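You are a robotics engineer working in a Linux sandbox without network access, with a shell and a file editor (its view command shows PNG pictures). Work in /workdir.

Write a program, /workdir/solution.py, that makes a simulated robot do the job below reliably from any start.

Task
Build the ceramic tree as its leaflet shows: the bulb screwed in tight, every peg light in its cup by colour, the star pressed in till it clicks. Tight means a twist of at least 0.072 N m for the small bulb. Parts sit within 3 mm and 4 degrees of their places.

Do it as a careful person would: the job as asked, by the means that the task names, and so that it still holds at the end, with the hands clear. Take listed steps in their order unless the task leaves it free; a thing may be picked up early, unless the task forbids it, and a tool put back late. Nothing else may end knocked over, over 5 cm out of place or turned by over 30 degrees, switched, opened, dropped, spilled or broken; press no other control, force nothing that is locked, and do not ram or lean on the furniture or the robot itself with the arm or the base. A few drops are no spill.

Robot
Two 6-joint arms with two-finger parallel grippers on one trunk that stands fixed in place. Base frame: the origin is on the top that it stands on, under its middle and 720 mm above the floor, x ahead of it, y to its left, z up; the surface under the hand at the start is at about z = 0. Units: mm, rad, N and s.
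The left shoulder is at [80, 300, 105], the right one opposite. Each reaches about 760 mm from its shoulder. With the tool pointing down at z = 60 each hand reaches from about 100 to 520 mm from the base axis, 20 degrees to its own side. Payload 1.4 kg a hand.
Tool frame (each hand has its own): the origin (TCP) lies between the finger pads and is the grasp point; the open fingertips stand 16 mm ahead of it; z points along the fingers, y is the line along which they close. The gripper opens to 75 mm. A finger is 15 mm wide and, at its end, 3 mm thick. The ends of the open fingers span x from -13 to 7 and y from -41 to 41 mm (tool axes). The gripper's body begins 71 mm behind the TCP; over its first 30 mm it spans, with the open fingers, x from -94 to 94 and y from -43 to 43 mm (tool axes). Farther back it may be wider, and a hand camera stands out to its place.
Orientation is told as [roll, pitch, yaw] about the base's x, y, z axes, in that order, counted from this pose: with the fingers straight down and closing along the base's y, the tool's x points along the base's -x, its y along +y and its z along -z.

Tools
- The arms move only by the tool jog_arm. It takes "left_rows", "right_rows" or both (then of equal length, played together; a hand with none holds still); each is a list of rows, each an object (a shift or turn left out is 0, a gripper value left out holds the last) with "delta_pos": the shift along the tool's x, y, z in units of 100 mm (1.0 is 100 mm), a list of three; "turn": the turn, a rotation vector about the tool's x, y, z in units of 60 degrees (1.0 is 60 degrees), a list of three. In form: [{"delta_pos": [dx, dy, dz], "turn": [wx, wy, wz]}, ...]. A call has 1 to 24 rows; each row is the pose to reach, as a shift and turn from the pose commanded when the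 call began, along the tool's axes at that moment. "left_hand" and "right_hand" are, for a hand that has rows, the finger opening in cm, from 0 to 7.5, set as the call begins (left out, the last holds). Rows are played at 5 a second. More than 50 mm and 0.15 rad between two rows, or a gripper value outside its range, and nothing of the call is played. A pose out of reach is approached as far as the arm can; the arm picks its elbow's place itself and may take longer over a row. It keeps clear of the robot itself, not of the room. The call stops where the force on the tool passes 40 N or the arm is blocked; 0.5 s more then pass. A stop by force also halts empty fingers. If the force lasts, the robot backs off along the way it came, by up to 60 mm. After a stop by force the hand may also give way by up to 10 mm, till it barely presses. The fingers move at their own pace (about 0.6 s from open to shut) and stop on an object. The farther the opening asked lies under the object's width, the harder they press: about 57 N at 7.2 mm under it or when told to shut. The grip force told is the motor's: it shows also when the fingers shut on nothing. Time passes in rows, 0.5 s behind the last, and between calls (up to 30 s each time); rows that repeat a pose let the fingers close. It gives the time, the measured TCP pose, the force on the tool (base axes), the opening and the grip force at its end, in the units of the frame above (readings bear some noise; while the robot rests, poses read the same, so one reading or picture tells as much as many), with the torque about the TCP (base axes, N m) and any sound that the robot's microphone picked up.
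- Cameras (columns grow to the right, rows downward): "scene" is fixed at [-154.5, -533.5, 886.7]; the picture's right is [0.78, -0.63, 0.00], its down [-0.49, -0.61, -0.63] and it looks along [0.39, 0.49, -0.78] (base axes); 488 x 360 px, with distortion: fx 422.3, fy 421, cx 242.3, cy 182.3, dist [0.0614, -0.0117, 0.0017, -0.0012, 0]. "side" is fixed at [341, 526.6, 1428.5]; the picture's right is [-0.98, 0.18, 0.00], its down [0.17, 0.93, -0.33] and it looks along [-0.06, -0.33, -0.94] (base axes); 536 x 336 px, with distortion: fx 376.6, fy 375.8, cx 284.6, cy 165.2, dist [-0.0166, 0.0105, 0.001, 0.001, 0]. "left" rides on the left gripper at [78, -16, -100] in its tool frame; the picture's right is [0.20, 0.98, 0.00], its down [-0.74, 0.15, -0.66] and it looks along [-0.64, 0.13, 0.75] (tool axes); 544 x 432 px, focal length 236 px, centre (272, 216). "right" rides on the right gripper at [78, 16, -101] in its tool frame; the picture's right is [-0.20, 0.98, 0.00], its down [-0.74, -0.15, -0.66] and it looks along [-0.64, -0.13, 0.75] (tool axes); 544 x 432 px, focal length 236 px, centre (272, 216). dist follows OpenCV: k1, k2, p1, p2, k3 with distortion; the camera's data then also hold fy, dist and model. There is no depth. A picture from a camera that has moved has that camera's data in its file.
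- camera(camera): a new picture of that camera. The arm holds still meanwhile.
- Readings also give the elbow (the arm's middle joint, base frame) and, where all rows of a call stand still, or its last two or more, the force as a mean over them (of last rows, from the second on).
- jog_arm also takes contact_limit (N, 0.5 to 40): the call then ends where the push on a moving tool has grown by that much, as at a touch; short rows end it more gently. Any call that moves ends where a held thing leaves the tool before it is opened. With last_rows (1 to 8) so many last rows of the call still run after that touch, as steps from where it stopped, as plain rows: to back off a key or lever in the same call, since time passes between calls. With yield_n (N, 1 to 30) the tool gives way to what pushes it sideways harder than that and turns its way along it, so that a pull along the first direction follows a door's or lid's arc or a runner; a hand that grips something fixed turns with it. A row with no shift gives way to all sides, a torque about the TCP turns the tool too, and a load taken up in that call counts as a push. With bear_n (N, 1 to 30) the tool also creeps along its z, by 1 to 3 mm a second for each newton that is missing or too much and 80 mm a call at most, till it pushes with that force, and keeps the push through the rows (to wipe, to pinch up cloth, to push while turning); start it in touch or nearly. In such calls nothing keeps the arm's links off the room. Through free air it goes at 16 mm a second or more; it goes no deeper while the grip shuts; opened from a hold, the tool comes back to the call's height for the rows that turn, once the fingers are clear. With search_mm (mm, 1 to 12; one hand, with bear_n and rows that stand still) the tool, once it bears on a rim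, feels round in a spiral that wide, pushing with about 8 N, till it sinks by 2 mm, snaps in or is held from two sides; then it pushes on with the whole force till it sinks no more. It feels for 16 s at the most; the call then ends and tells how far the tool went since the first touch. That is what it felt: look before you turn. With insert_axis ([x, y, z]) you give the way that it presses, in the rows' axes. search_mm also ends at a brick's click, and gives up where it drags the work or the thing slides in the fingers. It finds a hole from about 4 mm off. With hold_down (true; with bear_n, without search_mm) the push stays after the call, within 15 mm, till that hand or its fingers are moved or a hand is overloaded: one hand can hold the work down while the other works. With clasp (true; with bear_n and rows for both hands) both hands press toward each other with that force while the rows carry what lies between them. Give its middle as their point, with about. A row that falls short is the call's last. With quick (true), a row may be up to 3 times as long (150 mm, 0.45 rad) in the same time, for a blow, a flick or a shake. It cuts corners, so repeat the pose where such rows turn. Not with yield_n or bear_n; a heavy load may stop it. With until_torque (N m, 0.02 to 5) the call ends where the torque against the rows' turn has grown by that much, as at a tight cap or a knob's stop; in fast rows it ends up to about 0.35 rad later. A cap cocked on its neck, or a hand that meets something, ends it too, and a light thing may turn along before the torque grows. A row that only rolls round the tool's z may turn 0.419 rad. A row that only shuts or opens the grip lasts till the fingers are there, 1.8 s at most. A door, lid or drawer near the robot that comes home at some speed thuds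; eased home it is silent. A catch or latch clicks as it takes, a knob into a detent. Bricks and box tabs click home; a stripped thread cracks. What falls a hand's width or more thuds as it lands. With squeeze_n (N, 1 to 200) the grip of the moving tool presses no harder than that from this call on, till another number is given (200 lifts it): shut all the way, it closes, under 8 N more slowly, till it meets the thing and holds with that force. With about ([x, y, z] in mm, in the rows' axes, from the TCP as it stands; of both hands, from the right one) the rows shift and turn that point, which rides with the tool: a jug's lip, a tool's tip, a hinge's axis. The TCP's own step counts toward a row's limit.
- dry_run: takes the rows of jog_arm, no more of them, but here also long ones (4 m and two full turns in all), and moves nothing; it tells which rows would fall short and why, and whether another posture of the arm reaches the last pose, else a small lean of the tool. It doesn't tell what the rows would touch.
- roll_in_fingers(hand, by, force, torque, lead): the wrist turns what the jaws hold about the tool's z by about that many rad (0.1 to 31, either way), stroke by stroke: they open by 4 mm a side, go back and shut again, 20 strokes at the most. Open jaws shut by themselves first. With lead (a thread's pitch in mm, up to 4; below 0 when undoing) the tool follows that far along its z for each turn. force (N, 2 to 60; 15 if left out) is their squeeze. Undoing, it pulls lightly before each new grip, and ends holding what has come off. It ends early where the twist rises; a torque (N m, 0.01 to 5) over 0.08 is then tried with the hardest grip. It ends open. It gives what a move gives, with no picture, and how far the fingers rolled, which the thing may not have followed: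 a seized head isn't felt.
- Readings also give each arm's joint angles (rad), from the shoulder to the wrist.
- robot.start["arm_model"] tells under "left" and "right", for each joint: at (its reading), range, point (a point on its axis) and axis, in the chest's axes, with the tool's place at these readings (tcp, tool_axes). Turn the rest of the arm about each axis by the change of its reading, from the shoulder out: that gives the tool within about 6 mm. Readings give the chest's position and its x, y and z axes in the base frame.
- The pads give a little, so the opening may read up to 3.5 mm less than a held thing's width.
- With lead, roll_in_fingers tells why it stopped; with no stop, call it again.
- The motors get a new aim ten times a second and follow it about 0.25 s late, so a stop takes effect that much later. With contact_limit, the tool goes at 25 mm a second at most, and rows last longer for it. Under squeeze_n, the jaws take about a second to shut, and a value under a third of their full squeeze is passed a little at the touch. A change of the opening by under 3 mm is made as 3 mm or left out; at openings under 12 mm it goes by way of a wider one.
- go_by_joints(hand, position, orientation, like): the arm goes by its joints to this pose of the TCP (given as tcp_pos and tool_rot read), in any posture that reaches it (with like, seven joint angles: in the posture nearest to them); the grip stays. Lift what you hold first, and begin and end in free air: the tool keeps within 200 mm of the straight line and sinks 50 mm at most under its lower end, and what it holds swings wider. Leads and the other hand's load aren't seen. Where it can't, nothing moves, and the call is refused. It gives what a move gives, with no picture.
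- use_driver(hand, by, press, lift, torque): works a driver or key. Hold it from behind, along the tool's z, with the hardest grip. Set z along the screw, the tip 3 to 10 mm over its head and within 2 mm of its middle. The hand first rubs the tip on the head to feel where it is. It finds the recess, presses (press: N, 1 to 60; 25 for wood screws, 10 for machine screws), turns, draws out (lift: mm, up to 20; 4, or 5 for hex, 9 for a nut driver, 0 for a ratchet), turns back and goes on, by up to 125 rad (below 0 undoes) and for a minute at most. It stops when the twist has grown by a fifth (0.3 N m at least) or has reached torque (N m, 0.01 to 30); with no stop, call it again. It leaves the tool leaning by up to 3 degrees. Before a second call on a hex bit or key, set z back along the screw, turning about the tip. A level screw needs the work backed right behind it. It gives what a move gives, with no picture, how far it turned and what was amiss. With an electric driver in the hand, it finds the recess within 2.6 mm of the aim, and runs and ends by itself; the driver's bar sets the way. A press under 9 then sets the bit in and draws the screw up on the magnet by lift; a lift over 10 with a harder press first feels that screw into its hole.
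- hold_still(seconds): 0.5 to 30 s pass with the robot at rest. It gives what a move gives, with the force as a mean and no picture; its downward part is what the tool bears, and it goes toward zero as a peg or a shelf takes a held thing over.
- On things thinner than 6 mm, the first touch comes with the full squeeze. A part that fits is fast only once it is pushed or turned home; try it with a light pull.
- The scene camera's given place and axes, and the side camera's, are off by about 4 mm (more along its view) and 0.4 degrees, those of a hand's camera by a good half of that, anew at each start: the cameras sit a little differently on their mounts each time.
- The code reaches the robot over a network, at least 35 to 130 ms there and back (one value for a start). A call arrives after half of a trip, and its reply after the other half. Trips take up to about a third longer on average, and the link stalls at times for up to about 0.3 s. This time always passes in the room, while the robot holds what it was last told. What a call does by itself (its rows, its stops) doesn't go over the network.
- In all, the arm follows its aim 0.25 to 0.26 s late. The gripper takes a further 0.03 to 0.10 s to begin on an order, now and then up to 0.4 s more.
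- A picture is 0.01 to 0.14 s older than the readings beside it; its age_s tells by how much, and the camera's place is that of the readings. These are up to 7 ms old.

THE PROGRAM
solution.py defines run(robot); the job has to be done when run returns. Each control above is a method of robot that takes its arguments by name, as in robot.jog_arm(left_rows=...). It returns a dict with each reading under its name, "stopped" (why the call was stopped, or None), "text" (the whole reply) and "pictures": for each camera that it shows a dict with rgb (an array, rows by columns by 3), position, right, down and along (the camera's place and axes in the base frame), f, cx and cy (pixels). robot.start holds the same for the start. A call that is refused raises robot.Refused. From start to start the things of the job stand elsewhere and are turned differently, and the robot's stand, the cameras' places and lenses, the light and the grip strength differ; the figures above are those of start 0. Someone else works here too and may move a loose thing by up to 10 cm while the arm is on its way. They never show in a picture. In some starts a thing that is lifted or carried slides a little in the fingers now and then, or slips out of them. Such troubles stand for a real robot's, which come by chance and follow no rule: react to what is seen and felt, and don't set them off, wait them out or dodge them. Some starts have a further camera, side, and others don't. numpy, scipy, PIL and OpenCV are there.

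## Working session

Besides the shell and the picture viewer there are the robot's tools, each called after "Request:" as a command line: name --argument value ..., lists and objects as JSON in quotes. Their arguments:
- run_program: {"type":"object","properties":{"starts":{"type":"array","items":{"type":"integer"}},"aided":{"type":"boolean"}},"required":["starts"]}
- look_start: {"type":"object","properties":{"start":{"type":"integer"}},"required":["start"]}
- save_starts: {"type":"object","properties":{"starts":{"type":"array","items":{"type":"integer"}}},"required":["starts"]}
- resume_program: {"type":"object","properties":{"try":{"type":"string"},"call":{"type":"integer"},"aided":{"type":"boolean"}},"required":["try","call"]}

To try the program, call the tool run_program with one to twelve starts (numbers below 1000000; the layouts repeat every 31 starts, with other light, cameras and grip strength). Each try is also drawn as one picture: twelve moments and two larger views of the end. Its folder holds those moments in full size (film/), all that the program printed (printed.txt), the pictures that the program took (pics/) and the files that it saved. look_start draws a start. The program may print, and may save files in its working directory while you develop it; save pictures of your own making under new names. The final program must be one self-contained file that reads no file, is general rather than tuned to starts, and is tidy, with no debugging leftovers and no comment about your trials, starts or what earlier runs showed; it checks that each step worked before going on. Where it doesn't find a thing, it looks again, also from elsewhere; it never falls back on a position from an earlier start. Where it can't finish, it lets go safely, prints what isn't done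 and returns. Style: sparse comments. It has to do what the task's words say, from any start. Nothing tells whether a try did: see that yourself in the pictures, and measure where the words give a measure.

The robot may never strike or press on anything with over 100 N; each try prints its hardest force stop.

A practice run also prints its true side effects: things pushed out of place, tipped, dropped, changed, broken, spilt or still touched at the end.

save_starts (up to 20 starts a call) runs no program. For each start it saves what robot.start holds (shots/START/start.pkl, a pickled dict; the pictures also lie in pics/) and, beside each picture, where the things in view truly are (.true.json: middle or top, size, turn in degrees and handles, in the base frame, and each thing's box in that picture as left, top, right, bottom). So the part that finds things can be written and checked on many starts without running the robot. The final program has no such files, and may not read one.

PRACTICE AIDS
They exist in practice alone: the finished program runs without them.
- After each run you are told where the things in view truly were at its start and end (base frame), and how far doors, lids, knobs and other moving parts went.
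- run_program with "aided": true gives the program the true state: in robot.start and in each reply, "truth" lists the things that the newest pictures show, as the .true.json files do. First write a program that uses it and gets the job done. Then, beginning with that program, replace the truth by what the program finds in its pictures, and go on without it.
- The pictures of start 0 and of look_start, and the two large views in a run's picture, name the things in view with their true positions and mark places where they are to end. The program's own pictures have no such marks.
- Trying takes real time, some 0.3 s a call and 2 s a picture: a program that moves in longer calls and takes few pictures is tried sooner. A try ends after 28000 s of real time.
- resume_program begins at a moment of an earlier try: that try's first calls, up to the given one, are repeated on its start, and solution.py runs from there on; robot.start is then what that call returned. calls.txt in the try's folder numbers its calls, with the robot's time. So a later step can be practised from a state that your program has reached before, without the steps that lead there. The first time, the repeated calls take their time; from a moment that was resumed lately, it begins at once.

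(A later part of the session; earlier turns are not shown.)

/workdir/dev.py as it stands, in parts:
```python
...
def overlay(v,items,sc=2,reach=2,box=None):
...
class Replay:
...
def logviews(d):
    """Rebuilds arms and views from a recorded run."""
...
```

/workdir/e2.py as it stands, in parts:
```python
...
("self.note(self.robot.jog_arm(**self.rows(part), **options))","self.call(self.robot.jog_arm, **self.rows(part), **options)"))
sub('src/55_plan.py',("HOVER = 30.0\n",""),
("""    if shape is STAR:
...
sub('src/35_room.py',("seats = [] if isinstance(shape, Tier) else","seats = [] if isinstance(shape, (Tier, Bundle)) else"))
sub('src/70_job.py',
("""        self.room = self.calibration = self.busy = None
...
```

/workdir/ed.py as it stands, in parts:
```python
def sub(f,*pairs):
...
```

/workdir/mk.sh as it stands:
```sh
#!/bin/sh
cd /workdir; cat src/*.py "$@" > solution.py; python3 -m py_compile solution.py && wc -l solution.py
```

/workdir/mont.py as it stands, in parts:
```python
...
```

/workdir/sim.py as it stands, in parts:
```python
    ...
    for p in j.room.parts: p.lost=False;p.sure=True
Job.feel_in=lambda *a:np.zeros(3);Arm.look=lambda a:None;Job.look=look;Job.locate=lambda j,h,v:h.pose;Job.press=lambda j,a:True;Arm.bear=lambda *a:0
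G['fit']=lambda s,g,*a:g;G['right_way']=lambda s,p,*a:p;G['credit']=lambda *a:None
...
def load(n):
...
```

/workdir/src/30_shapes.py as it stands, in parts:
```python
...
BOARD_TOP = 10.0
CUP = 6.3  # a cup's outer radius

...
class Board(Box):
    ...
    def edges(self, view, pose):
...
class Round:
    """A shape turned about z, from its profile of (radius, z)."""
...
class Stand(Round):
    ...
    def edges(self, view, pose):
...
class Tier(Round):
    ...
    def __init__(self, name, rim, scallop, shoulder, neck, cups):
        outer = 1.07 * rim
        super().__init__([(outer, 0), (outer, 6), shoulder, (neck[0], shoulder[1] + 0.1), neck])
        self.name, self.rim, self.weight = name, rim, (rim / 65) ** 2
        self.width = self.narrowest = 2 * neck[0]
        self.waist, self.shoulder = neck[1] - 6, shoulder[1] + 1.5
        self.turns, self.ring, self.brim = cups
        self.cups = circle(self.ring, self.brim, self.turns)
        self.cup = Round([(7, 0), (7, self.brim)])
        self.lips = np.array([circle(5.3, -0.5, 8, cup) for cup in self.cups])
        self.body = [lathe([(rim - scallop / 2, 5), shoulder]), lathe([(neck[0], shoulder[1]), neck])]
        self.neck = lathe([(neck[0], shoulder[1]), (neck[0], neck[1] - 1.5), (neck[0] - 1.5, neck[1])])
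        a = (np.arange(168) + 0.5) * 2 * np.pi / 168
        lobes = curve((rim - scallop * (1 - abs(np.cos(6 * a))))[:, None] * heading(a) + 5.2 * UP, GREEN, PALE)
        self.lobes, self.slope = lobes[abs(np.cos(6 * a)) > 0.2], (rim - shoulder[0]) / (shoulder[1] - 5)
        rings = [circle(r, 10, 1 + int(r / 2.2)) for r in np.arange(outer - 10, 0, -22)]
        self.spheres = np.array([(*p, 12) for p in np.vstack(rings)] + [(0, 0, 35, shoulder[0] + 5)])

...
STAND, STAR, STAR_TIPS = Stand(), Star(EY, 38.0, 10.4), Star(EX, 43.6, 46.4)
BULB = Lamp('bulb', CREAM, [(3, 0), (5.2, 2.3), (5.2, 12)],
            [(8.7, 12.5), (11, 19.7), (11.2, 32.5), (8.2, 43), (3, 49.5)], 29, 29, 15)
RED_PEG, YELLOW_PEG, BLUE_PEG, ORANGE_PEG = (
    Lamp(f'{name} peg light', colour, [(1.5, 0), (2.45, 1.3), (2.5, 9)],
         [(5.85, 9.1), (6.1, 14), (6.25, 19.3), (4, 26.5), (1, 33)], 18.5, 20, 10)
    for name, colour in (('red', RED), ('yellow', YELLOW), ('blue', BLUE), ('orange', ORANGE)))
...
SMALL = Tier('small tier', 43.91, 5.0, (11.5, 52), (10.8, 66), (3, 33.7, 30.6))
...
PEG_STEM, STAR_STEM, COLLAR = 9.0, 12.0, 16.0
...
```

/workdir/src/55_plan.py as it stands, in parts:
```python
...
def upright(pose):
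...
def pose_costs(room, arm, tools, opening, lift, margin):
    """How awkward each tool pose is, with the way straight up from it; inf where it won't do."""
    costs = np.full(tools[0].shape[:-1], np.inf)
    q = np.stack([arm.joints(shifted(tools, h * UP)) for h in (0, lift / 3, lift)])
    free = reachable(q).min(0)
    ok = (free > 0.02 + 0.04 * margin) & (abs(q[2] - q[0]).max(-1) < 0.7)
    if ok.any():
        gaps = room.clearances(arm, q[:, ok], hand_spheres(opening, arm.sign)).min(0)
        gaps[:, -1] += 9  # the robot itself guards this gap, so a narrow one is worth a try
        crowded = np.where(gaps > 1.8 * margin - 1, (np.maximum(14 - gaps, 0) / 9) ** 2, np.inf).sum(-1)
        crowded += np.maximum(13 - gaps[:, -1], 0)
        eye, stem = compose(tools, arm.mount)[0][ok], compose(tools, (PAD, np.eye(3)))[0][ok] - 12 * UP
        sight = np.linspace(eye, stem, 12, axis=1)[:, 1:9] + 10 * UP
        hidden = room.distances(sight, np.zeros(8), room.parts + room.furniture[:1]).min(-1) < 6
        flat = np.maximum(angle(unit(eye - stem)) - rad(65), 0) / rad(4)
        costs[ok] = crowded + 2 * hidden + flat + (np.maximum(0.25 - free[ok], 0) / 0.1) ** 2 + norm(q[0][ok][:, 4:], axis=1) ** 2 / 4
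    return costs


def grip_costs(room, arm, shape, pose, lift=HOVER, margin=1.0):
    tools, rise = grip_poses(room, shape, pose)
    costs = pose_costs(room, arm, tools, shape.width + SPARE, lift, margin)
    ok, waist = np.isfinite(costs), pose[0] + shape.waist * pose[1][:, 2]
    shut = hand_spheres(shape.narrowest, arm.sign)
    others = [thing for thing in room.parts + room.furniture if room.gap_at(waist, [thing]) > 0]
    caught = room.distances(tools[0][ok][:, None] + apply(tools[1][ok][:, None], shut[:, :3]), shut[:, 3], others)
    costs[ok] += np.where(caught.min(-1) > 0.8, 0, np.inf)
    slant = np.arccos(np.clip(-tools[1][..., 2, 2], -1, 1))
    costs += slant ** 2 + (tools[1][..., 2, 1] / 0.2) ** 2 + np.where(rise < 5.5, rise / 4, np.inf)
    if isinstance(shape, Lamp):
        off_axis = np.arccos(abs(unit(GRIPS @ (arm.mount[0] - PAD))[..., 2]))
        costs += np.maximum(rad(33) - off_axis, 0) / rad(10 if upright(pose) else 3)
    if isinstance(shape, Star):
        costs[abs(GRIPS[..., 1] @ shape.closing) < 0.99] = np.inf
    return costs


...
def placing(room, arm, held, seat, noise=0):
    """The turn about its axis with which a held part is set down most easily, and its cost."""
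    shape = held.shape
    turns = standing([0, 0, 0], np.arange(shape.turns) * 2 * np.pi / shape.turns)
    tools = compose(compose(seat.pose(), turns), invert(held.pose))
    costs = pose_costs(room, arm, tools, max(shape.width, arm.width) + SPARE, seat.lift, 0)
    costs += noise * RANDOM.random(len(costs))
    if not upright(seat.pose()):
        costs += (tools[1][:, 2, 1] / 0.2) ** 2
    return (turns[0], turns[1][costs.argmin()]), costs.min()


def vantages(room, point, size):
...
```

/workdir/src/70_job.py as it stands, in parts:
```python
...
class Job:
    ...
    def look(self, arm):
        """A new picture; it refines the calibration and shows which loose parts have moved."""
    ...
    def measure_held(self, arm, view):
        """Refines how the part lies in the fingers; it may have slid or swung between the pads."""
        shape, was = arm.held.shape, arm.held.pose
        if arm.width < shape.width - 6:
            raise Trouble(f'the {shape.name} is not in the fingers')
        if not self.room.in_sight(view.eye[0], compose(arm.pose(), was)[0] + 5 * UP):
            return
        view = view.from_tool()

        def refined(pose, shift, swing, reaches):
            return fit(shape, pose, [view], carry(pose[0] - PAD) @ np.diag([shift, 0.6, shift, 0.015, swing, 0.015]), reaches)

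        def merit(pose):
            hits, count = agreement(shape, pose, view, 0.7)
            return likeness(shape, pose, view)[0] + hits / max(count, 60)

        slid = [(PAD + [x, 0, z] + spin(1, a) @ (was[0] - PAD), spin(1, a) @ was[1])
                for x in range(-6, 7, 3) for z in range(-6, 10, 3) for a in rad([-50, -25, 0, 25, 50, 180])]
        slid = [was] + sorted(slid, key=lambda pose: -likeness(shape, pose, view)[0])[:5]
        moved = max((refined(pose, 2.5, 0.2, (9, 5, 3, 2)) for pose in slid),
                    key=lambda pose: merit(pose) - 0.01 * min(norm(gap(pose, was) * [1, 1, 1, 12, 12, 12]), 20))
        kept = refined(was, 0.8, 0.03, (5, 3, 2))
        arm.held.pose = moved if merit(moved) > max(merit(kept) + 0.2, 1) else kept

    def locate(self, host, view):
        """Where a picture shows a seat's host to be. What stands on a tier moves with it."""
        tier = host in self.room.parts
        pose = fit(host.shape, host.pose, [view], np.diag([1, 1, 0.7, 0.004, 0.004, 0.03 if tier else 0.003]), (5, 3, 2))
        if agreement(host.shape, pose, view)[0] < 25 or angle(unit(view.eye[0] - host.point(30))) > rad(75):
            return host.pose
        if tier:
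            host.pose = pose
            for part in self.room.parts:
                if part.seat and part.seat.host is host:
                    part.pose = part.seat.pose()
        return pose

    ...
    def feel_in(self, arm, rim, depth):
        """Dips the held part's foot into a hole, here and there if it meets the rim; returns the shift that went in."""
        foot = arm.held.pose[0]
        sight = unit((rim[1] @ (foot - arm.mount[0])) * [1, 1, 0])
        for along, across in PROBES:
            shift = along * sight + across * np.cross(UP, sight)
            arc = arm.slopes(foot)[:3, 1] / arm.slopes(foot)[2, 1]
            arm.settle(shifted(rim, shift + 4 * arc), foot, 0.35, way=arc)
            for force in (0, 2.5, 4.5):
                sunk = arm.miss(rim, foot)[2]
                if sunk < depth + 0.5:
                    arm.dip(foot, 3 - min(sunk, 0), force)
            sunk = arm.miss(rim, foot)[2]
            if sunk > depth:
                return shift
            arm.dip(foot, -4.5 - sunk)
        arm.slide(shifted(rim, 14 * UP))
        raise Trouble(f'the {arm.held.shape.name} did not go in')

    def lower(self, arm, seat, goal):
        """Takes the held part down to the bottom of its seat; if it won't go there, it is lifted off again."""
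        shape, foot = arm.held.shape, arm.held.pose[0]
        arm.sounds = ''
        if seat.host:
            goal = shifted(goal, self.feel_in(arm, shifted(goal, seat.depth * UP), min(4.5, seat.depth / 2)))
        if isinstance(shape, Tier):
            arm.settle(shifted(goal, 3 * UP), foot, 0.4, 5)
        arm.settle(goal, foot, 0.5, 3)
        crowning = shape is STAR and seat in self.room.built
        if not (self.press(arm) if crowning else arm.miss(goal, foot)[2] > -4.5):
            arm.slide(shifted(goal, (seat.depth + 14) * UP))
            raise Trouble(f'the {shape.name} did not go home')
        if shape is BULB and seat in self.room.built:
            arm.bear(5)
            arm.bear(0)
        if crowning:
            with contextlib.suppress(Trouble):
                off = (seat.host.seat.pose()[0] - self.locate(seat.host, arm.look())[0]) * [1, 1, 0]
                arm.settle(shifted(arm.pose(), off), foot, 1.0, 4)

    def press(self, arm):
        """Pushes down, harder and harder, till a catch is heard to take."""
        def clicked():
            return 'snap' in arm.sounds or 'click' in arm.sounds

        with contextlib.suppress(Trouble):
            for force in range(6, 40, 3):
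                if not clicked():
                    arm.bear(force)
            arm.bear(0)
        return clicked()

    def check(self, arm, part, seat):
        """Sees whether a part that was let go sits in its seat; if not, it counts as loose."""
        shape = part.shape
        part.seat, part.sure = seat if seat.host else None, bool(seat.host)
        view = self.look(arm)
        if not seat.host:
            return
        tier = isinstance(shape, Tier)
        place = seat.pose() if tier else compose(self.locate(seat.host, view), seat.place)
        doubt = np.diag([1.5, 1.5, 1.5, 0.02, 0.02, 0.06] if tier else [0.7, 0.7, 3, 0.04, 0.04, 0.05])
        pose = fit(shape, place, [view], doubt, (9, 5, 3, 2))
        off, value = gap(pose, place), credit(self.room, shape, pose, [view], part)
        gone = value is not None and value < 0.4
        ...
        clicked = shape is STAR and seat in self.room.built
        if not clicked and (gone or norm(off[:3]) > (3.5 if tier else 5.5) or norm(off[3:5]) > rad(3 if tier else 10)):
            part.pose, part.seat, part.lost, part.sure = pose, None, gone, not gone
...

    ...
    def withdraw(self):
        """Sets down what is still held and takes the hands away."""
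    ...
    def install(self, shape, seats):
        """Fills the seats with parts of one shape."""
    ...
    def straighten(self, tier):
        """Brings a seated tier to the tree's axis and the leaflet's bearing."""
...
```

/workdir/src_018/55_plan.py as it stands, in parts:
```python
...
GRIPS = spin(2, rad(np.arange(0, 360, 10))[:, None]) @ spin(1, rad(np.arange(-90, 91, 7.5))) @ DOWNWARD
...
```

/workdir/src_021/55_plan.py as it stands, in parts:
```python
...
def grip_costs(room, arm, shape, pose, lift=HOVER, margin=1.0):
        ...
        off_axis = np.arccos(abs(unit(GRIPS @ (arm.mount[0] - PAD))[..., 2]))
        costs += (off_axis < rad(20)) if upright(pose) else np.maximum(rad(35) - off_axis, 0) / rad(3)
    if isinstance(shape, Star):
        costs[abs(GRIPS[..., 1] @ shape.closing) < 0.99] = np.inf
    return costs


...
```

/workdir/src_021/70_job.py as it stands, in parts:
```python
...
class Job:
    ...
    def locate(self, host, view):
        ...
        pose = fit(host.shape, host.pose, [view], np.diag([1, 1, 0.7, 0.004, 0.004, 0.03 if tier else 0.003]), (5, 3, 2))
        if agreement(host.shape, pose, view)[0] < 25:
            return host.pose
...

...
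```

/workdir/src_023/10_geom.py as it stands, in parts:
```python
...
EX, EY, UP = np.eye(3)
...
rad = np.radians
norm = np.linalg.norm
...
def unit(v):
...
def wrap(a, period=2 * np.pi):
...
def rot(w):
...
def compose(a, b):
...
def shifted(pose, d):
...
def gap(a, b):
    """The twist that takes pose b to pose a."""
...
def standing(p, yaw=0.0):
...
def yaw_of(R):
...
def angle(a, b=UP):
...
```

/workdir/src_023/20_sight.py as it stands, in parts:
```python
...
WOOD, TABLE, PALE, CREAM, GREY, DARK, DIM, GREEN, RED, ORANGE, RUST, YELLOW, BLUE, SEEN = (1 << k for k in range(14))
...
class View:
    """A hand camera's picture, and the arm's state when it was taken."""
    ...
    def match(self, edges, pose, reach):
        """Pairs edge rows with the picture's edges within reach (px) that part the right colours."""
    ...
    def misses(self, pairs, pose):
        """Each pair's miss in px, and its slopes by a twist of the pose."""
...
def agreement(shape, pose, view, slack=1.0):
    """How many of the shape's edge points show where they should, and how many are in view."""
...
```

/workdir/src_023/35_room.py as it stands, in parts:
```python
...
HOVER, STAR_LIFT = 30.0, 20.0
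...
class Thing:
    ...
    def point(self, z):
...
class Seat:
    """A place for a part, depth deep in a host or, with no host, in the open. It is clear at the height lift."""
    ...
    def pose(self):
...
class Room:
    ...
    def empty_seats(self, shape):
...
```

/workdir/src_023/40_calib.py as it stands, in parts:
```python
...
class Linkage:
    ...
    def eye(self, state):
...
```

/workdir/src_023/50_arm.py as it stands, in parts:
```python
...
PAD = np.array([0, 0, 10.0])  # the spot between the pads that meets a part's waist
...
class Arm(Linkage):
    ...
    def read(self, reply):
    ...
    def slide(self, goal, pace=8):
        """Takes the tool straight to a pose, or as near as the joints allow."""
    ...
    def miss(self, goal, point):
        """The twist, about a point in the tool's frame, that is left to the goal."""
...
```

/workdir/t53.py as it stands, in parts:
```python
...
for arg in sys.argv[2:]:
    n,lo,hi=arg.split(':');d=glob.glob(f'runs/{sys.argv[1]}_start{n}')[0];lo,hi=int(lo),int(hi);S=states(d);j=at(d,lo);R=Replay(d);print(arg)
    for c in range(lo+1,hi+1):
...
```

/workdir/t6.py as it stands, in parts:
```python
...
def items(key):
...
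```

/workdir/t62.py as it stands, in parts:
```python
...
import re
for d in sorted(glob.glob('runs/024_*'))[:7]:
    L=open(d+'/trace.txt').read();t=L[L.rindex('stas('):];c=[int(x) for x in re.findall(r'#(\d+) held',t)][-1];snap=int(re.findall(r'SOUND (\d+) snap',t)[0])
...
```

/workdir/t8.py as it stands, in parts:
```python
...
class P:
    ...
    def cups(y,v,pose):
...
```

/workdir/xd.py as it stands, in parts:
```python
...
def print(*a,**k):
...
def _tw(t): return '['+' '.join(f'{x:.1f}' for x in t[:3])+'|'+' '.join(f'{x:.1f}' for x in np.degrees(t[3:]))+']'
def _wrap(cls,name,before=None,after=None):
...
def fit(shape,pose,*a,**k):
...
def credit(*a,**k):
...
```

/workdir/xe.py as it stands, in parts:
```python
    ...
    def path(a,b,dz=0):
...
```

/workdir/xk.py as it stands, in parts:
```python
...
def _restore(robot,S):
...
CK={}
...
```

```bash
cd /workdir && sed -n 30,90p dev.py | cut -c1-260
```

```text
        D=pickle.load(open(d+'/rec.pkl','rb'));s.start=D['start'];s.log=D['log'];s.i=0;s.stop=stop
    def __getattr__(s,n):
        def f(**k):
            if s.i>=len(s.log) or s.i==s.stop: raise End('end of log')
            m,kk,o=s.log[s.i]
            if m!=n: raise End(f'diverged at {s.i}: {n} vs {m}')
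            s.i+=1
            if isinstance(o,str): raise s.Refused(o)
            o=dict(o)
            if o.get('pictures'): o['pictures']={h:dict(p,rgb=cv2.imdecode(p['rgb'],1)) for h,p in o['pictures'].items()}
            return o
        return f
def logviews(d):
    """Rebuilds arms and views from a recorded run."""
    R=Replay(d);arms={h:Arm(R,h) for h in('left','right')};V=[]
    for i,(n,k,o) in enumerate(R.log):
        if isinstance(o,str): continue
        if n=='camera':
            if k['camera'] in arms:
                R.i=i;v=arms[k['camera']].look();v.call=i+1;V.append(v)
            continue
        if n=='dry_run': continue
        for h,a in arms.items():
            if n=='go_by_joints' and k['hand']==h: a.aim=inverse(a.base,(np.array(k['position']),Rotation.from_euler('xyz',k['orientation']).as_matrix()@DOWNWARD))
            elif n=='jog_arm' and h+'_rows' in k:
                r=k[h+'_rows'][-1];a.aim=inverse(a.base,compose(forward(a.base,a.aim),(np.array(r['delta_pos'])*100,rot(np.array(r['turn'])*rad(60)))))
            elif k.get('hand')!=h: continue
            a.note(o)
    return list(arms.values()),V
def calibrated(d,n=22):
    arms,V=logviews(d);B=[rough_board(WORK_BOARD,V[:n],1),rough_board(PARTS_BOARD,V[:n],-1)];C=Calibration(arms,B);C.learn(V[:n],(50,30,14,6,3,2))
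    return arms,V,C
NAMES={'large tree tier':LARGE,'medium tree tier':MEDIUM,'small tree tier':SMALL,'small bulb':BULB,'red peg light':RED_PEG,'blue peg light':BLUE_PEG,'yellow peg light':YELLOW_PEG,'orange peg light':ORANGE_PEG}
def truths(n):
    T={}
    for f in glob.glob(f'/workdir/shots/{n}/pics/*.true.json'):
        for o in json.load(open(f))['things']: T[o['name'],tuple(o['centre'])]=o
    return list(T.values())
def nominal(wx=355,wy=245,pb=(375,-340,0)):
    R=Replay('/workdir/runs/012_start3');arms=[Arm(R,h) for h in('left','right')]
    for a in arms: a.q=mirrored(PARKED,a)
    return arms,Room(arms,[Thing(WORK_BOARD,standing([wx,wy,0])),Thing(PARTS_BOARD,standing([pb[0],pb[1],0],pb[2]))])
def showc(c): return ''.join('.' if not np.isfinite(x) else str(int(x)) if x<10 else '#' for x in c)
NAMES['yellow star']=STAR
def describe(p):
    c=p.point(p.shape.height/2);a=p.pose[1][:,2];t=np.degrees(angle(a))
    return f"{p.shape.name[:3]}{p.shape.name.split()[-1][:1]}({c[0]:.0f},{c[1]:.0f},{c[2]:.1f}"+(' S' if p.seat else f" T{t:.0f} y{np.degrees(np.arctan2(a[1],a[0]) if t>30 else yaw_of(p.pose[1])):.0f}")+')'
def compare(room,n):
    T=[o for o in truths(n) if o['name'] in NAMES];D=[]
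    for o in T:
        P=[p for p in room.parts if p.shape is NAMES[o['name']]]
        if not P: print('  MISSING',o['name'],o['centre']);continue
        p=min(P,key=lambda p:norm(p.point(p.shape.height/2)-o['centre']));D.append((o,p,p.point(p.shape.height/2)-o['centre']))
    A=np.array([[[1,0,-o['centre'][1]],[0,1,o['centre'][0]]] for o,_,_ in D],float);d=np.array([x[2][:2] for x in D]);ok=norm(d-np.median(d,0),axis=1)<12
    x=np.linalg.lstsq(A[ok].reshape(-1,3),d[ok].ravel(),rcond=None)[0];worst=0
    for (o,p,e),a in zip(D,A):
        e=e-np.r_[a@x,0];t=np.degrees(angle(p.pose[1][:,2]))-o['tilt']
        y=np.degrees(wrap(yaw_of(p.pose[1])-x[2]-rad(o['yaw']),2*np.pi/p.shape.turns)) if isinstance(p.shape,Tier) else 0
        if norm(e)>(2.5 if p.shape is not STAR else 4) or abs(t)>7 or abs(y)>2: print('  OFF',o['name'],o['centre'],o['tilt'],e.round(1),round(t),round(y,1))
        else: worst=max(worst,norm(e))
    print('start',n,'found',len(room.parts),'of 18; frame',(x*[1,1,1e3]).round(1),'worst',round(worst,1))
```

```bash
cd /workdir && export OMP_NUM_THREADS=1 OPENBLAS_NUM_THREADS=1 && cat > lite.py <<'E'
from dev import *
import dev,re,functools,collections
exec(open('xk.py').read().split('CK={}')[0],dev.__dict__)
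class Lazy:
    def __init__(s,picture,arm,state): s.state,s.side,s.width=state,arm.side,arm.width
class Run:
    def __init__(s,d):
        s.d=d;V0=dev.View;dev.View=Lazy;s.V={v.call:v for v in logviews(d)[1]};dev.View=V0
        s.R=Replay(d);s.CK=pickle.load(open(d+'/ckpt.pkl','rb'));s.trace=open(d+'/trace.txt').read()
    def truth(s,c): return s.R.log[c-1][2].get('truth') or []
    def scene(s,c):
        j=dev._restore(s.R,copy.deepcopy(s.CK[max(k for k in s.CK if k<=c)]));z=s.V[c];a=j.arms[z.side=='right']
        a.q=z.state[0];a.aim=a.q+z.state[1];a.play=z.state[2];a.width=z.width
        p=s.R.log[c-1][2]['pictures'][z.side];v=View(dict(p,rgb=cv2.imdecode(p['rgb'],1)),a,z.state)
        tiers=[p for p in j.room.parts if isinstance(p.shape,Tier) and p.kind=='built']
        return j,a,v,max(tiers,key=lambda p:p.pose[0][2]) if tiers else j.room.stand
    def hostcalls(s): return [int(x) for x in re.findall(r'#(\d+) held.*\n\s+host',s.trace)]
E
cat > t63.py <<'E'
from lite import *
res=collections.defaultdict(list)
for d in sorted(glob.glob('runs/024_*'))[:int(sys.argv[1])]:
    r=Run(d)
    for c in r.hostcalls()[::2]:
        j,a,v,host=r.scene(c)
        if not isinstance(host.shape,Tier) or not a.held or a.held.shape in (BULB,): continue
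        sh=host.shape;p=fit(sh,host.pose,[v],np.diag([1,1,.7,.004,.004,.03]),(5,3,2))
        E=sh.edges(v,p);E=E[E[:,7]==GREEN]
        if not len(E): continue
        P=v.match(E,p,3)
        if not len(P): continue
        m=v.misses(P,p)[0]*norm(p[0]+P[:,:3]@p[1].T-v.eye[0],axis=1)/v.f
        res[sh.name]+=list(m);res[sh.name+'n'].append(len(P)/len(E))
for k,m in res.items(): print(k,len(m),np.percentile(m,[10,25,50,75,90]).round(2))
E
time timeout 550 python3 t63.py 8
```

```text
large tier 800 [-1.55 -1.25 -0.97 -0.6   0.17]
large tiern 57 [0.06 0.14 0.21 0.31 0.37]
medium tier 372 [-1.31 -1.07 -0.85 -0.19  1.07]
medium tiern 27 [0.12 0.19 0.3  0.5  0.53]
small tier 532 [-1.45 -1.2  -1.02 -0.79 -0.11]
small tiern 37 [0.3  0.36 0.39 0.5  0.57]
real	0m16.644s
user	0m14.749s
sys	0m0.982s
```

```bash
cd /workdir && export OMP_NUM_THREADS=1 OPENBLAS_NUM_THREADS=1 && sed -i 's/^CUP = 6.3/CUP = 7.3/' src/30_shapes.py && python3 t63.py 8 && cat > t64.py <<'E'
from lite import *
ims=[];runs={}
for arg in sys.argv[2:]:
    n,c=arg.split(':');c=int(c)
    if n not in runs: runs={n:Run(f'runs/{sys.argv[1]}_start{n}')}
    r=runs[n];j,a,v,host=r.scene(c);items=[]
    hp=fit(host.shape,host.pose,[v],np.diag([1,1,.7,.004,.004,.03 if host is not j.room.stand else .003]),(5,3,2));items=[(host.shape,hp)]
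    if a.held: j.measure_held(a,v);items.append((a.held.shape,compose(a.pose(),a.held.pose)))
    im=overlay(v,items,2.5,2,(compose(a.pose(),(PAD+[0,0,15],np.eye(3)))[0],100));cv2.putText(im,arg,(3,14),0,.5,(0,255,255));ims.append(im)
    print(arg,hp[0].round(1),np.degrees(yaw_of(hp[1])).round(1),agreement(host.shape,hp,v),[(t['centre'],t['yaw']) for t in r.truth(c) if NAMES.get(t['name']) is host.shape])
ims+=[ims[0]*0]*(-len(ims)%3);cv2.imwrite('v/a.png',np.vstack([np.hstack(ims[i:i+3]) for i in range(0,len(ims),3)]))
E
python3 t64.py 024 141:953 141:1084 141:1198 141:1255 104:395 104:618
```

```text
large tier 804 [-0.32 -0.08  0.08  0.32  1.03]
large tiern 57 [0.07 0.14 0.21 0.34 0.4 ]
medium tier 371 [-0.51  0.    0.13  0.43  1.63]
medium tiern 28 [0.1  0.19 0.29 0.48 0.51]
small tier 592 [-1.2  -0.07  0.06  0.2   0.49]
small tiern 37 [0.33 0.38 0.48 0.57 0.64]
141:953 [247.7 132.3 135.5] -90.2 [ 79 147] [([244.0, 136.0, 169.0], 31.0)]
141:1084 [247.2 132.9 136.6] -94.4 [ 48 125] [([243.0, 133.0, 169.0], 24.0)]
141:1198 [246.1 130.7 135.9] -96.8 [ 95 140] [([243.0, 133.0, 169.0], 23.0)]
141:1255 [246.6 130.3 136.5] -97.2 [ 31 124] [([243.0, 133.0, 169.0], 23.0)]
104:395 [292.4 183.4  40.7] -86.3 [110 210] [([294.0, 186.0, 73.0], 34.0)]
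104:618 [295.3 183.   90.5] -61.0 [12 20] [([295.0, 187.0, 121.0], -60.0)]
```

View /workdir/v/a.png

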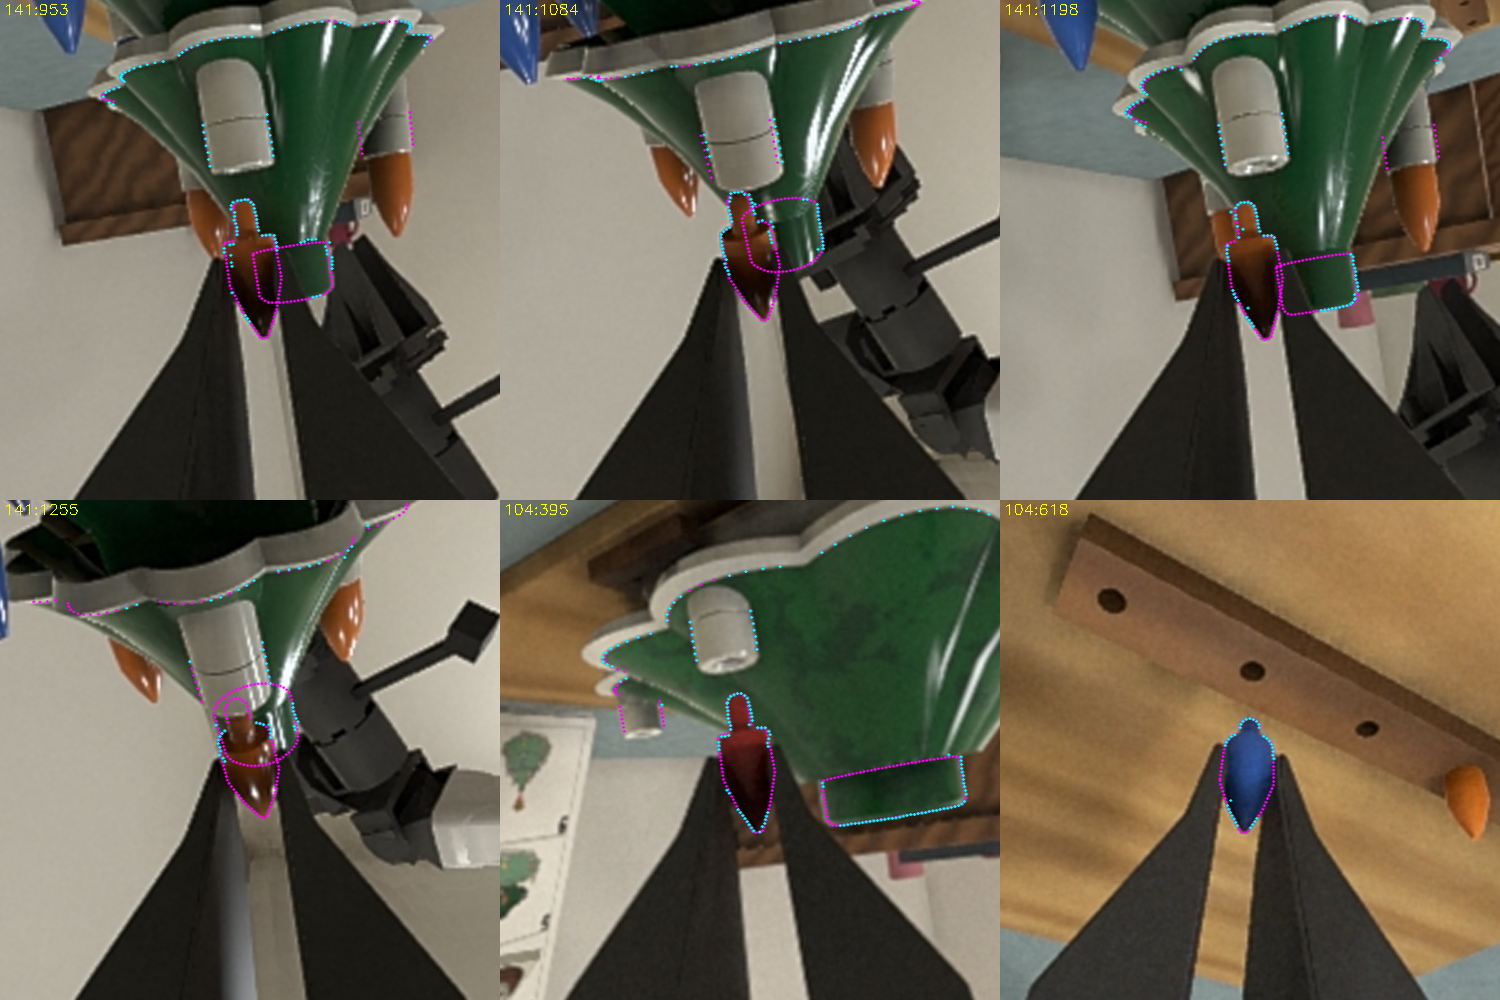

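```bash
cd /workdir && export OMP_NUM_THREADS=1 OPENBLAS_NUM_THREADS=1 && sed -i 's/^CUP = 7.3/CUP = 7.2/' src/30_shapes.py && cat > t65.py <<'E'
from lite import *
res=collections.defaultdict(list)
old={};exec(''.join(open(f).read() for f in sorted(glob.glob('/workdir/src_023/*.py'))[:3]),old)
for d in sorted(glob.glob('runs/024_*')):
    r=Run(d)
    for c in r.hostcalls():
        j,a,v,host=r.scene(c)
        if not isinstance(host.shape,Tier) or not a.held or a.held.shape in (BULB,): continue
        sh=host.shape;T=[t for t in r.truth(c) if NAMES.get(t['name']) is sh]
        if not T or norm(a.pose()[0]-host.pose[0])>170: continue
        osh=[s for s in old['PARTS'] if s.name==sh.name][0];out=[]
        for s in (osh,sh):
            p=fit(s,host.pose,[v],np.diag([1,1,.7,.004,.004,.03]),(5,3,2));out.append(p)
        e=[np.degrees(wrap(yaw_of(p[1])-rad(T[0]['yaw']),2*np.pi/sh.turns)) for p in out]
        cup=lambda p:min((p[0]+sh.cups@p[1].T),key=lambda x:norm(x-a.pose()[0]))
        flat=angle(unit(v.eye[0]-host.point(30)))>rad(75)
        res[sh.name,flat].append([*e,norm(cup(out[0])-cup(out[1])),agreement(sh,p,v)[0],credit(j.room,sh,p,[v],host) or np.nan])
        if norm(cup(out[0])-cup(out[1]))>1.2: print(d[-3:],c,sh.name,flat,np.round(e,1),(cup(out[1])-cup(out[0])).round(1))
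for k,m in res.items(): m=np.array(m);print(k,len(m),'mean',np.nanmean(m,0).round(2),'sd',np.nanstd(m,0).round(2),'min',np.nanmin(m,0)[3:].round(2))
E
python3 t65.py
```

```text
102 475 large tier True [0.9 0.9] [-0.3  1.8  0.6]
102 478 large tier True [1.1 0.7] [0.4 1.4 0.2]
141 1001 small tier True [ 0.8 -2.3] [-4.2  0.4 -0.2]
141 1081 small tier True [ 2.8 -0.3] [-2.  -0.4 -0. ]
141 1084 small tier True [2.6 0.2] [-1.4  0.4  0.1]
141 1126 small tier True [4.1 2.3] [-2.3 -1.6 -0.3]
141 1194 small tier True [ 3.5 -0.1] [-2.4 -1.2  0.1]
141 1198 small tier True [ 7.4 -0.4] [-4.9 -2.6  0. ]
('large tier', np.False_) 106 mean [ -0.47  -0.47   0.07 140.68   0.51] sd [ 0.67  0.67  0.07 34.43  0.01] min [80.    0.49]
('large tier', np.True_) 8 mean [ -0.26  -0.42   0.64 101.38   0.62] sd [ 0.77  0.73  0.63 19.39  0.06] min [74.    0.53]
('medium tier', np.False_) 63 mean [ -0.36  -0.35   0.06 131.48   0.51] sd [ 0.76  0.75  0.1  18.29  0.04] min [100.     0.43]
('small tier', np.False_) 58 mean [ -0.3   -0.3    0.09 113.48   0.54] sd [ 0.73  0.74  0.06 11.03  0.1 ] min [79.    0.41]
('small tier', np.True_) 16 mean [ 1.29 -0.31  1.38 77.81  0.53] sd [ 2.42  1.14  1.62 22.19  0.1 ] min [32.    0.24]
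('medium tier', np.True_) 2 mean [  0.28   0.24   0.08 107.5    0.61] sd [ 0.06  0.02  0.05 14.5   0.  ] min [93.    0.61]
```

```bash
cd /workdir && export OMP_NUM_THREADS=1 OPENBLAS_NUM_THREADS=1 && python3 - <<'E'
from ed import *
sub('src/30_shapes.py',("self.cup = Round([(7, 0), (7, self.brim)])","self.cup = Round([(CUP, 0), (CUP, self.brim)])"))
sub('src/70_job.py',
("if agreement(host.shape, pose, view)[0] < 25 or angle(unit(view.eye[0] - host.point(30))) > rad(75):","if agreement(host.shape, pose, view)[0] < 25:"),
("""        arm.held.pose = moved if merit(moved) > max(merit(kept) + 0.2, 1) else kept
""","""        p, R = moved if merit(moved) > max(merit(kept) + 0.2, 1) else kept
        if shape is STAR and abs(R[1, 1]) > 0.98:  # its faces lie flat on the pads
            R = rot(np.cross(R[:, 1], R[1, 1] * EY)) @ R
        arm.held.pose = p, R
"""),
("""            sunk = arm.miss(rim, foot)[2]
            if sunk > depth:
                return shift
""","""            *drift, sunk = arm.miss(shifted(rim, shift), foot)[:3]
            if sunk > depth and norm(drift) < 3.2:
                return shift
"""),
("""        if not (self.press(arm) if crowning else arm.miss(goal, foot)[2] > -4.5):
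""","""        if not (self.press(arm) if crowning else arm.miss(goal, foot)[2] > -4.5 and self.shows_in(arm, seat)):
"""),
("""    def press(self, arm):
""","""    def shows_in(self, arm, seat):
        \"\"\"Whether a peg light that is still held shows in its cup, and has not slid down beside it.\"\"\"
        if not (seat.host in self.room.parts and isinstance(arm.held.shape, Lamp)):
            return True
        view = self.look(arm)
        p, R = compose(arm.pose(), arm.held.pose)
        return norm((p - compose(self.locate(seat.host, view), seat.place)[0])[:2]) < 6 and angle(R[:, 2]) < rad(25)

    def press(self, arm):
"""),
("norm(off[3:5]) > rad(3 if tier else 10)","norm(off[3:5]) > rad(5 if tier else 10)"))
sub('src/55_plan.py',
("""        off_axis = np.arccos(abs(unit(GRIPS @ (arm.mount[0] - PAD))[..., 2]))
        costs += np.maximum(rad(33) - off_axis, 0) / rad(10 if upright(pose) else 3)
""","""        costs += np.maximum(rad(33) - off_axis(arm, GRIPS), 0) / rad(10 if upright(pose) else 2)
"""),
("""def grip_costs(""","""def off_axis(arm, grips):
    \"\"\"How far from end-on the hand's camera sees a part that it holds.\"\"\"
    return np.arccos(abs(unit(grips @ (arm.mount[0] - PAD))[..., 2]))


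def grip_costs("""),
("""        costs += (tools[1][:, 2, 1] / 0.2) ** 2
""","""        costs += (tools[1][:, 2, 1] / 0.2) ** 2
    elif isinstance(shape, Lamp) and off_axis(arm, held.pose[1].T) < rad(15):
        costs += np.inf
"""),
("/ rad(4)\n","/ rad(3)\n"))
E
grep -n "off_axis" -B2 -A2 src/55_plan.py | head -50; python3 - <<'E'
import sys;sys.path.insert(0,'/workdir')
from lite import *
r=Run('/workdir/runs/024_start105');j,a,v,h=r.scene(713)
print(np.c_[np.arange(-90,91,7.5),np.degrees(off_axis(a,GRIPS[0]))].T.round(0))
E
```

```text
45-
46-
47:def off_axis(arm, grips):
48-    """How far from end-on the hand's camera sees a part that it holds."""
49-    return np.arccos(abs(unit(grips @ (arm.mount[0] - PAD))[..., 2]))
--
61-    costs += slant ** 2 + (tools[1][..., 2, 1] / 0.2) ** 2 + np.where(rise < 5.5, rise / 4, np.inf)
62-    if isinstance(shape, Lamp):
63:        costs += np.maximum(rad(33) - off_axis(arm, GRIPS), 0) / rad(10 if upright(pose) else 2)
64-    if isinstance(shape, Star):
65-        costs[abs(GRIPS[..., 1] @ shape.closing) < 0.99] = np.inf
--
147-    if not upright(seat.pose()):
148-        costs += (tools[1][:, 2, 1] / 0.2) ** 2
149:    elif isinstance(shape, Lamp) and off_axis(arm, held.pose[1].T) < rad(15):
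150-        costs += np.inf
151-    return (turns[0], turns[1][costs.argmin()]), costs.min()
[[-90. -82. -75. -68. -60. -52. -45. -38. -30. -22. -15.  -8.   0.   8.  15.  22.  30.  38.  45.  52.  60.  68.  75.  82.  90.]
 [ 55.  62.  70.  77.  85.  88.  80.  73.  65.  58.  51.  43.  36.  28.  21.  14.   9.   7.  12.  19.  26.  33.  40.  48.  55.]]
```

```bash
cd /workdir && export OMP_NUM_THREADS=1 OPENBLAS_NUM_THREADS=1 && python3 - <<'E'
from ed import *
sub('src/55_plan.py',
("""        costs += np.maximum(rad(33) - off_axis(arm, GRIPS), 0) / rad(10 if upright(pose) else 2)
""","""        costs += np.interp(off_axis(arm, GRIPS), rad([15, 19, 33]), (14, 1.4 if upright(pose) else 7, 0))
"""))
s=open('xd.py').read()
s+="""_wrap(Job,'shows_in',after=lambda s,c,r,arm,seat:print('   shows',r,_tw(gap(compose(arm.pose(),arm.held.pose),seat.pose())*[1,1,1,0,0,0])[:-13],round(np.degrees(angle(compose(arm.pose(),arm.held.pose)[1][:,2])))) if seat.host in s.room.parts and isinstance(arm.held.shape,Lamp) else 0)
"""
open('xd.py','w').write(s)
E
sed -i 's/Arm.bear=lambda \*a:0/Arm.bear=lambda *a:0;Job.shows_in=lambda *a:True/' sim.py; ./mk.sh xd.py xk.py tail.py; cat mkres.py; sed -n '965,974p;1092,1099p' runs/024_start141/calls.txt | cut -c1-100; (timeout 570 python3 sim.py 48 9 3 26 31 > /tmp/s1.txt 2>&1 &) ; timeout 570 python3 sim.py 11 32 37 39 46 49 > /tmp/s2.txt 2>&1; cut -c1-600 /tmp/s1.txt /tmp/s2.txt
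```

```text
2058 solution.py
"""mkres.py run_dir call body.py: solution.py that resumes after that call with Job j restored"""
exec(open('t48.py').read().split("if __name__=='__main__':\n  for arg in sys.argv[2:]:\n    n,lo")[0])
import subprocess
d,call=sys.argv[1],int(sys.argv[2]);CK=pickle.load(open(d+'/ckpt.pkl','rb'));S=CK[max(c for c in CK if c<=call)];T=states(d)
for A in S['arms']:
    h,q,st,pl,rows,o=T[max(c for c in T if c<=call and T[c][0]==A['side'])];A.update(q=q,aim=q+st,play=pl,width=o[h+'_width'])
open('xr.py','w').write(f"STATE={pickle.dumps(S)!r}\nRec.offset={call}\ndef _run(robot):\n    j=_restore(robot,pickle.loads(STATE));room=j.room;arm=j.busy\n"+''.join('    '+l for l in open(sys.argv[3])))
subprocess.run('./mk.sh xd.py xk.py tail.py xr.py',shell=True)
965 1773.3 s jog_arm
966 1775.1 s jog_arm
967 1777.3 s jog_arm
968 1779.0 s jog_arm
969 1780.1 s jog_arm
970 1781.1 s jog_arm
971 1782.8 s jog_arm
972 1785.5 s jog_arm
973 1785.6 s camera
974 1785.7 s camera
1092 2029.8 s jog_arm
1093 2031.6 s jog_arm
1094 2033.2 s jog_arm
1095 2034.8 s jog_arm
1096 2036.6 s jog_arm
1097 2039.3 s jog_arm
1098 2039.4 s camera
1099 2039.5 s camera
48 ok 112s rbul1  >0   FETCHredl(127,258,6.1 T91 y180) Rl0,15.0 w62 c17 own-4 llar2  >0 lred1  >1 lred1  >1 lred8  >3 ryel2  >1 ryel2  >2 lyel8  >1RELAY lyel6  >10 rmed2  >0 lblu1  >1 lblu3  >1 rblu2  >1 lblu2  >2 lsma2  >0 lora1  >1 rora1  >1 rora3  >3RELAY rora5  >8RELAY lora2  >4 rsta3  >3
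9 ok 91s rbul3  >1RELAY lbul2  >3   llar2  >0 lred2  >1 lred2  >1 lred3  >1 ryel2  >1 ryel8  >2 ryel8  >13 rmed2  >0 rblu1  >1 lblu2  >1 rblu2  >1 FETCHblul(154,196,5.8 T90 y105) Rl250,0.0 w33 c2 own9 lblu14blul(202,-80,5.8 T90 y135)  >2 lsma2  >0 rora1  >1 lora2  >1 rora2  >4 rsta3  >2
3 ok 46s rbul5  >3   llar2  >0 lred2  >1 rred3  >1 lred4  >9 ryel1  >1 ryel2  >1 ryel1  >2 rmed2  >0 lblu2  >1 rblu2  >1 lblu2  >1 lblu2  >2 lsma2  >0 lora2  >1 rora2  >1 rora2  >4 rsta3  >3
26 ok 81s rbul7  >5   lred2  >1RELAY llar2  >0 lred1  >1 lred2  >1 lred5  >10 ryel1  >1 ryel2  >1 ryel2  >1 rmed2  >0 lblu1  >1 lblu2  >1 lblu2  >1 rblu5  >9 lsma2  >0 lora2  >1 rora1  >3 rora4  >9 rsta2  >3
11 ok 97s rbul1  >0   llar2  >0 lred2  >1 lred2  >1 FETCHredl(165,320,6.0 T90 y179) Rl50,7.5 w33 c4 own9 lred4  >2RELAY lred7  >3 ryel2  >1 ryel1  >2 ryel6  >2RELAY lyel7  >4 rmed3  >2 lblu2  >1 lblu2  >1 lblu2  >1 rblu2  >1 lsma2  >0 lora3  >1 lora2  >3 rora6  >11 rsta9  >6
32 ok 44s rbul1  >0   llar2  >0 lred1  >1 lred1  >1 lred2  >1 ryel1  >1 ryel1  >1 ryel1  >1 rmed2  >0 lblu1  >1 lblu2  >1 rblu2  >1 rblu2  >1 lsma2  >0 lora2  >1 rora2  >1 rora2  >4 rsta3  >2
37 ok 51s rbul12  >1   rred4  >2RELAY llar2  >0 lred2  >1 rred4  >2 lred5  >3 ryel1  >1 ryel1  >2 ryel2  >1 rmed2  >0 lblu1  >1 lblu2  >1 lblu2  >1 rblu2  >1 lsma1  >0 rora1  >1 lora2  >1 rora2  >4 rsta3  >3
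39 ok 58s rbul1  >0   lsma1  >0RELAY lred1  >1RELAY llar2  >0 lred1  >1 lred2  >1 lred2  >1 ryel2  >1 ryel2  >1 ryel3  >2RELAY ryel4  >3 rmed2  >0 lblu1  >1 lblu2  >1 rblu2  >1 lblu2  >2 lsma1  >0 lora2  >1 rora2  >2 rora4  >4 rsta6  >4
46 ok 52s rbul11  >3   llar2  >0 lred2  >1 lred2  >1 lred9  >2 ryel1  >1 ryel2  >1 ryel2  >2 rmed2  >0 lblu1  >1 rblu2  >1 lblu2  >1 lblu2  >1 lsma1  >0 lora2  >1 rora3  >1 rora2  >4 rsta3  >1
49 ok 73s FETCHbulb(385,-333,20.7 T92 y38) Rr350,-30.0 w49.5 c2 own101 lbul3  >4   lred1  >1RELAY llar2  >0 lred1  >1 lred2  >1 lred2  >1 ryel1  >1 lyel2  >1 ryel3  >2RELAY ryel4  >11 rmed2  >1 lblu1  >1 lblu2  >1 rblu2  >1 lblu2  >2 lsma2  >0 lora2  >1 rora1  >2 lora2  >4 rsta6  >4
```

```bash
cd /workdir && export OMP_NUM_THREADS=1 OPENBLAS_NUM_THREADS=1 && grep -c "shows_in" src/70_job.py && cat > body.py <<'E'
tier=[p for p in room.parts if p.shape is SMALL][0];tier.seat=Seat(room.stand,standing([0,0,126],rad(-90)),COLLAR)
room.built[tier.seat]=SMALL
cups=[Seat(tier,standing(c-PEG_STEM*UP),PEG_STEM) for c in SMALL.cups];room.built.update(dict.fromkeys(cups,ORANGE_PEG));j.wanted=ORANGE_PEG
seat=room.empty_seats(ORANGE_PEG)[0];j.target=seat
print('calls shows',j.shows_in(arm,seat),len(room.empty_seats(ORANGE_PEG)))
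arm.slide(shifted(arm.pose(),23*UP))
j.install(ORANGE_PEG,cups)
j.straighten(tier)
j.install(STAR,[Seat(tier,standing([0,0,SMALL.height-STAR_STEM]),STAR_STEM,STAR_LIFT)])
j.withdraw()
E
python3 mkres.py runs/024_start141 970 body.py
```

```text
2
2072 solution.py
```

```bash
cd /workdir && export OMP_NUM_THREADS=1 OPENBLAS_NUM_THREADS=1 && ./mk.sh && python3 - <<'E'
import ast,collections,re
s=open('solution.py').read();t=ast.parse(s)
words=collections.Counter(re.findall(r'[A-Za-z_]\w*',s))
defs={n.name for n in ast.walk(t) if isinstance(n,(ast.FunctionDef,ast.ClassDef))}|{n.id for n in ast.walk(t) if isinstance(n,ast.Name) and isinstance(n.ctx,ast.Store)}|{n.attr for n in ast.walk(t) if isinstance(n,ast.Attribute) and isinstance(n.ctx,ast.Store)}
print('once:',[d for d in defs if words[d]<2])
for f in ast.walk(t):
    if isinstance(f,ast.FunctionDef):
        loads={n.id for n in ast.walk(f) if isinstance(n,ast.Name) and isinstance(n.ctx,ast.Load)}
        un=[a.arg for a in f.args.args if a.arg not in loads and a.arg!='self']+[n.id for n in ast.walk(f) if isinstance(n,ast.Name) and isinstance(n.ctx,ast.Store) and n.id not in loads and n.id!='_']
        if un: print('unused in',f.name,un)
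for i,l in enumerate(s.split('\n')):
    if len(l)>120: print(i+1,len(l),l.strip())
E
grep -n "print\|open(" solution.py
```

```text
1952 solution.py
once: ['wrap', 'yaw_of', 'run']
189 123 CREAM: (abs(yellow - 0.16) < 0.11) & (green + 0.2 * yellow > 0.048) & (abs(green - 0.075) < 0.05) & (light > -0.2),
453 122 self.reach, self.radius, self.body = 66, 18, [lathe([(2.2, 0), (3, 0.8), (3, 12)]), lathe([(4.5, 12), (4.5, 24)])]
578 122 middles = np.concatenate([P[6][..., None, :] + hand[:, :3] @ np.swapaxes(frames[5], -1, -2), np.stack(limbs, -2)], -2)
585 127 hand = np.array([(-8, 0, 3, 35), (-26, 0, -59, 59), (-63, 0, -70, 56), (85, -18 * arm.sign, -109, 27), (-47, 0, -149, 40)])
618 125 STAR: [Seat(spare, standing([60, -70, 12], a), STAR_STEM, STAR_LIFT) for a in rad([90, 135, 0, 45])]}
650 121 ghost = min((other for other in self.parts if other.shape is part.shape and other.lost), key=apart, default=None)
684 121 return self.gap_at(ray, [thing for thing in self.fixed + self.parts if thing is not skip and not thing.lost]) > 1
832 132 turned = [lying(shape, pose[0] + z * axis, np.arctan2(-axis[1], -axis[0])) for z in (shape.middle, shape.height - shape.middle)]
853 132 if norm(view.ground(pixel, seat.pose()[0][2] + shape.middle) - seat.pose()[0] - shape.middle * UP) < 12 + shape.radius]
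935 124 pose = fit(shape, climbed(score, shape, pose), near, doubt_about(shape, pose, 4, 4, 0.3, 0.3), (9, 6, 4, 2))
1067 132 path.append(least_squares(lambda q: weights * gap(stop, self.tool(q)), path[-1], bounds=ends, max_nfev=15, xtol=1e-4).x)
1167 134 costs[ok] = crowded + 2 * hidden + flat + (np.maximum(0.25 - free[ok], 0) / 0.1) ** 2 + norm(q[0][ok][:, 4:], axis=1) ** 2 / 4
1241 121 costs = np.array([grip_costs(room, arm, shape, pose, seat.lift if seat else HOVER, margin) for arm in room.arms])
1255 129 onward = dijkstra(moves(places, places).min((2, 3)) + 6, indices=goal if len(parts) > 1 else range(count), min_only=True)
1290 126 if room.gap_at(np.linspace(point, eye, 30)[2:], others) > 4 and room.clearances(arm, q, arm.spheres()).min() > 12:
1377 121 fit = cv2.boxFilter(np.sign(votes), -1, tuple((shape.half[1::-1] / 2.5).astype(int)), borderType=cv2.BORDER_CONSTANT)
1441 126 return fit(shape, pose, [view], carry(pose[0] - PAD) @ np.diag([shift, 0.6, shift, 0.015, swing, 0.015]), reaches)
1461 121 pose = fit(host.shape, host.pose, [view], np.diag([1, 1, 0.7, 0.004, 0.004, 0.03 if tier else 0.003]), (5, 3, 2))
1551 129 if isinstance(shape, Lamp) and not upright(part.pose) and (credit(self.room, shape, part.pose, [view], part) or 1) < 0.7:
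1653 140 if norm(miss[3:]) > 0.12 and np.isinf(pose_costs(self.room, arm, tuple(a[None] for a in tool(0)), arm.width + 8, seat.lift, 0)):
1829 129 near = self.holding() or next((part for part in self.room.parts if part.shape is not LARGE and too_near(part)), None)
1950:        print(f'The tree is not finished: {trouble}. Not in place: {", ".join(left) or "nothing else"}.')
```

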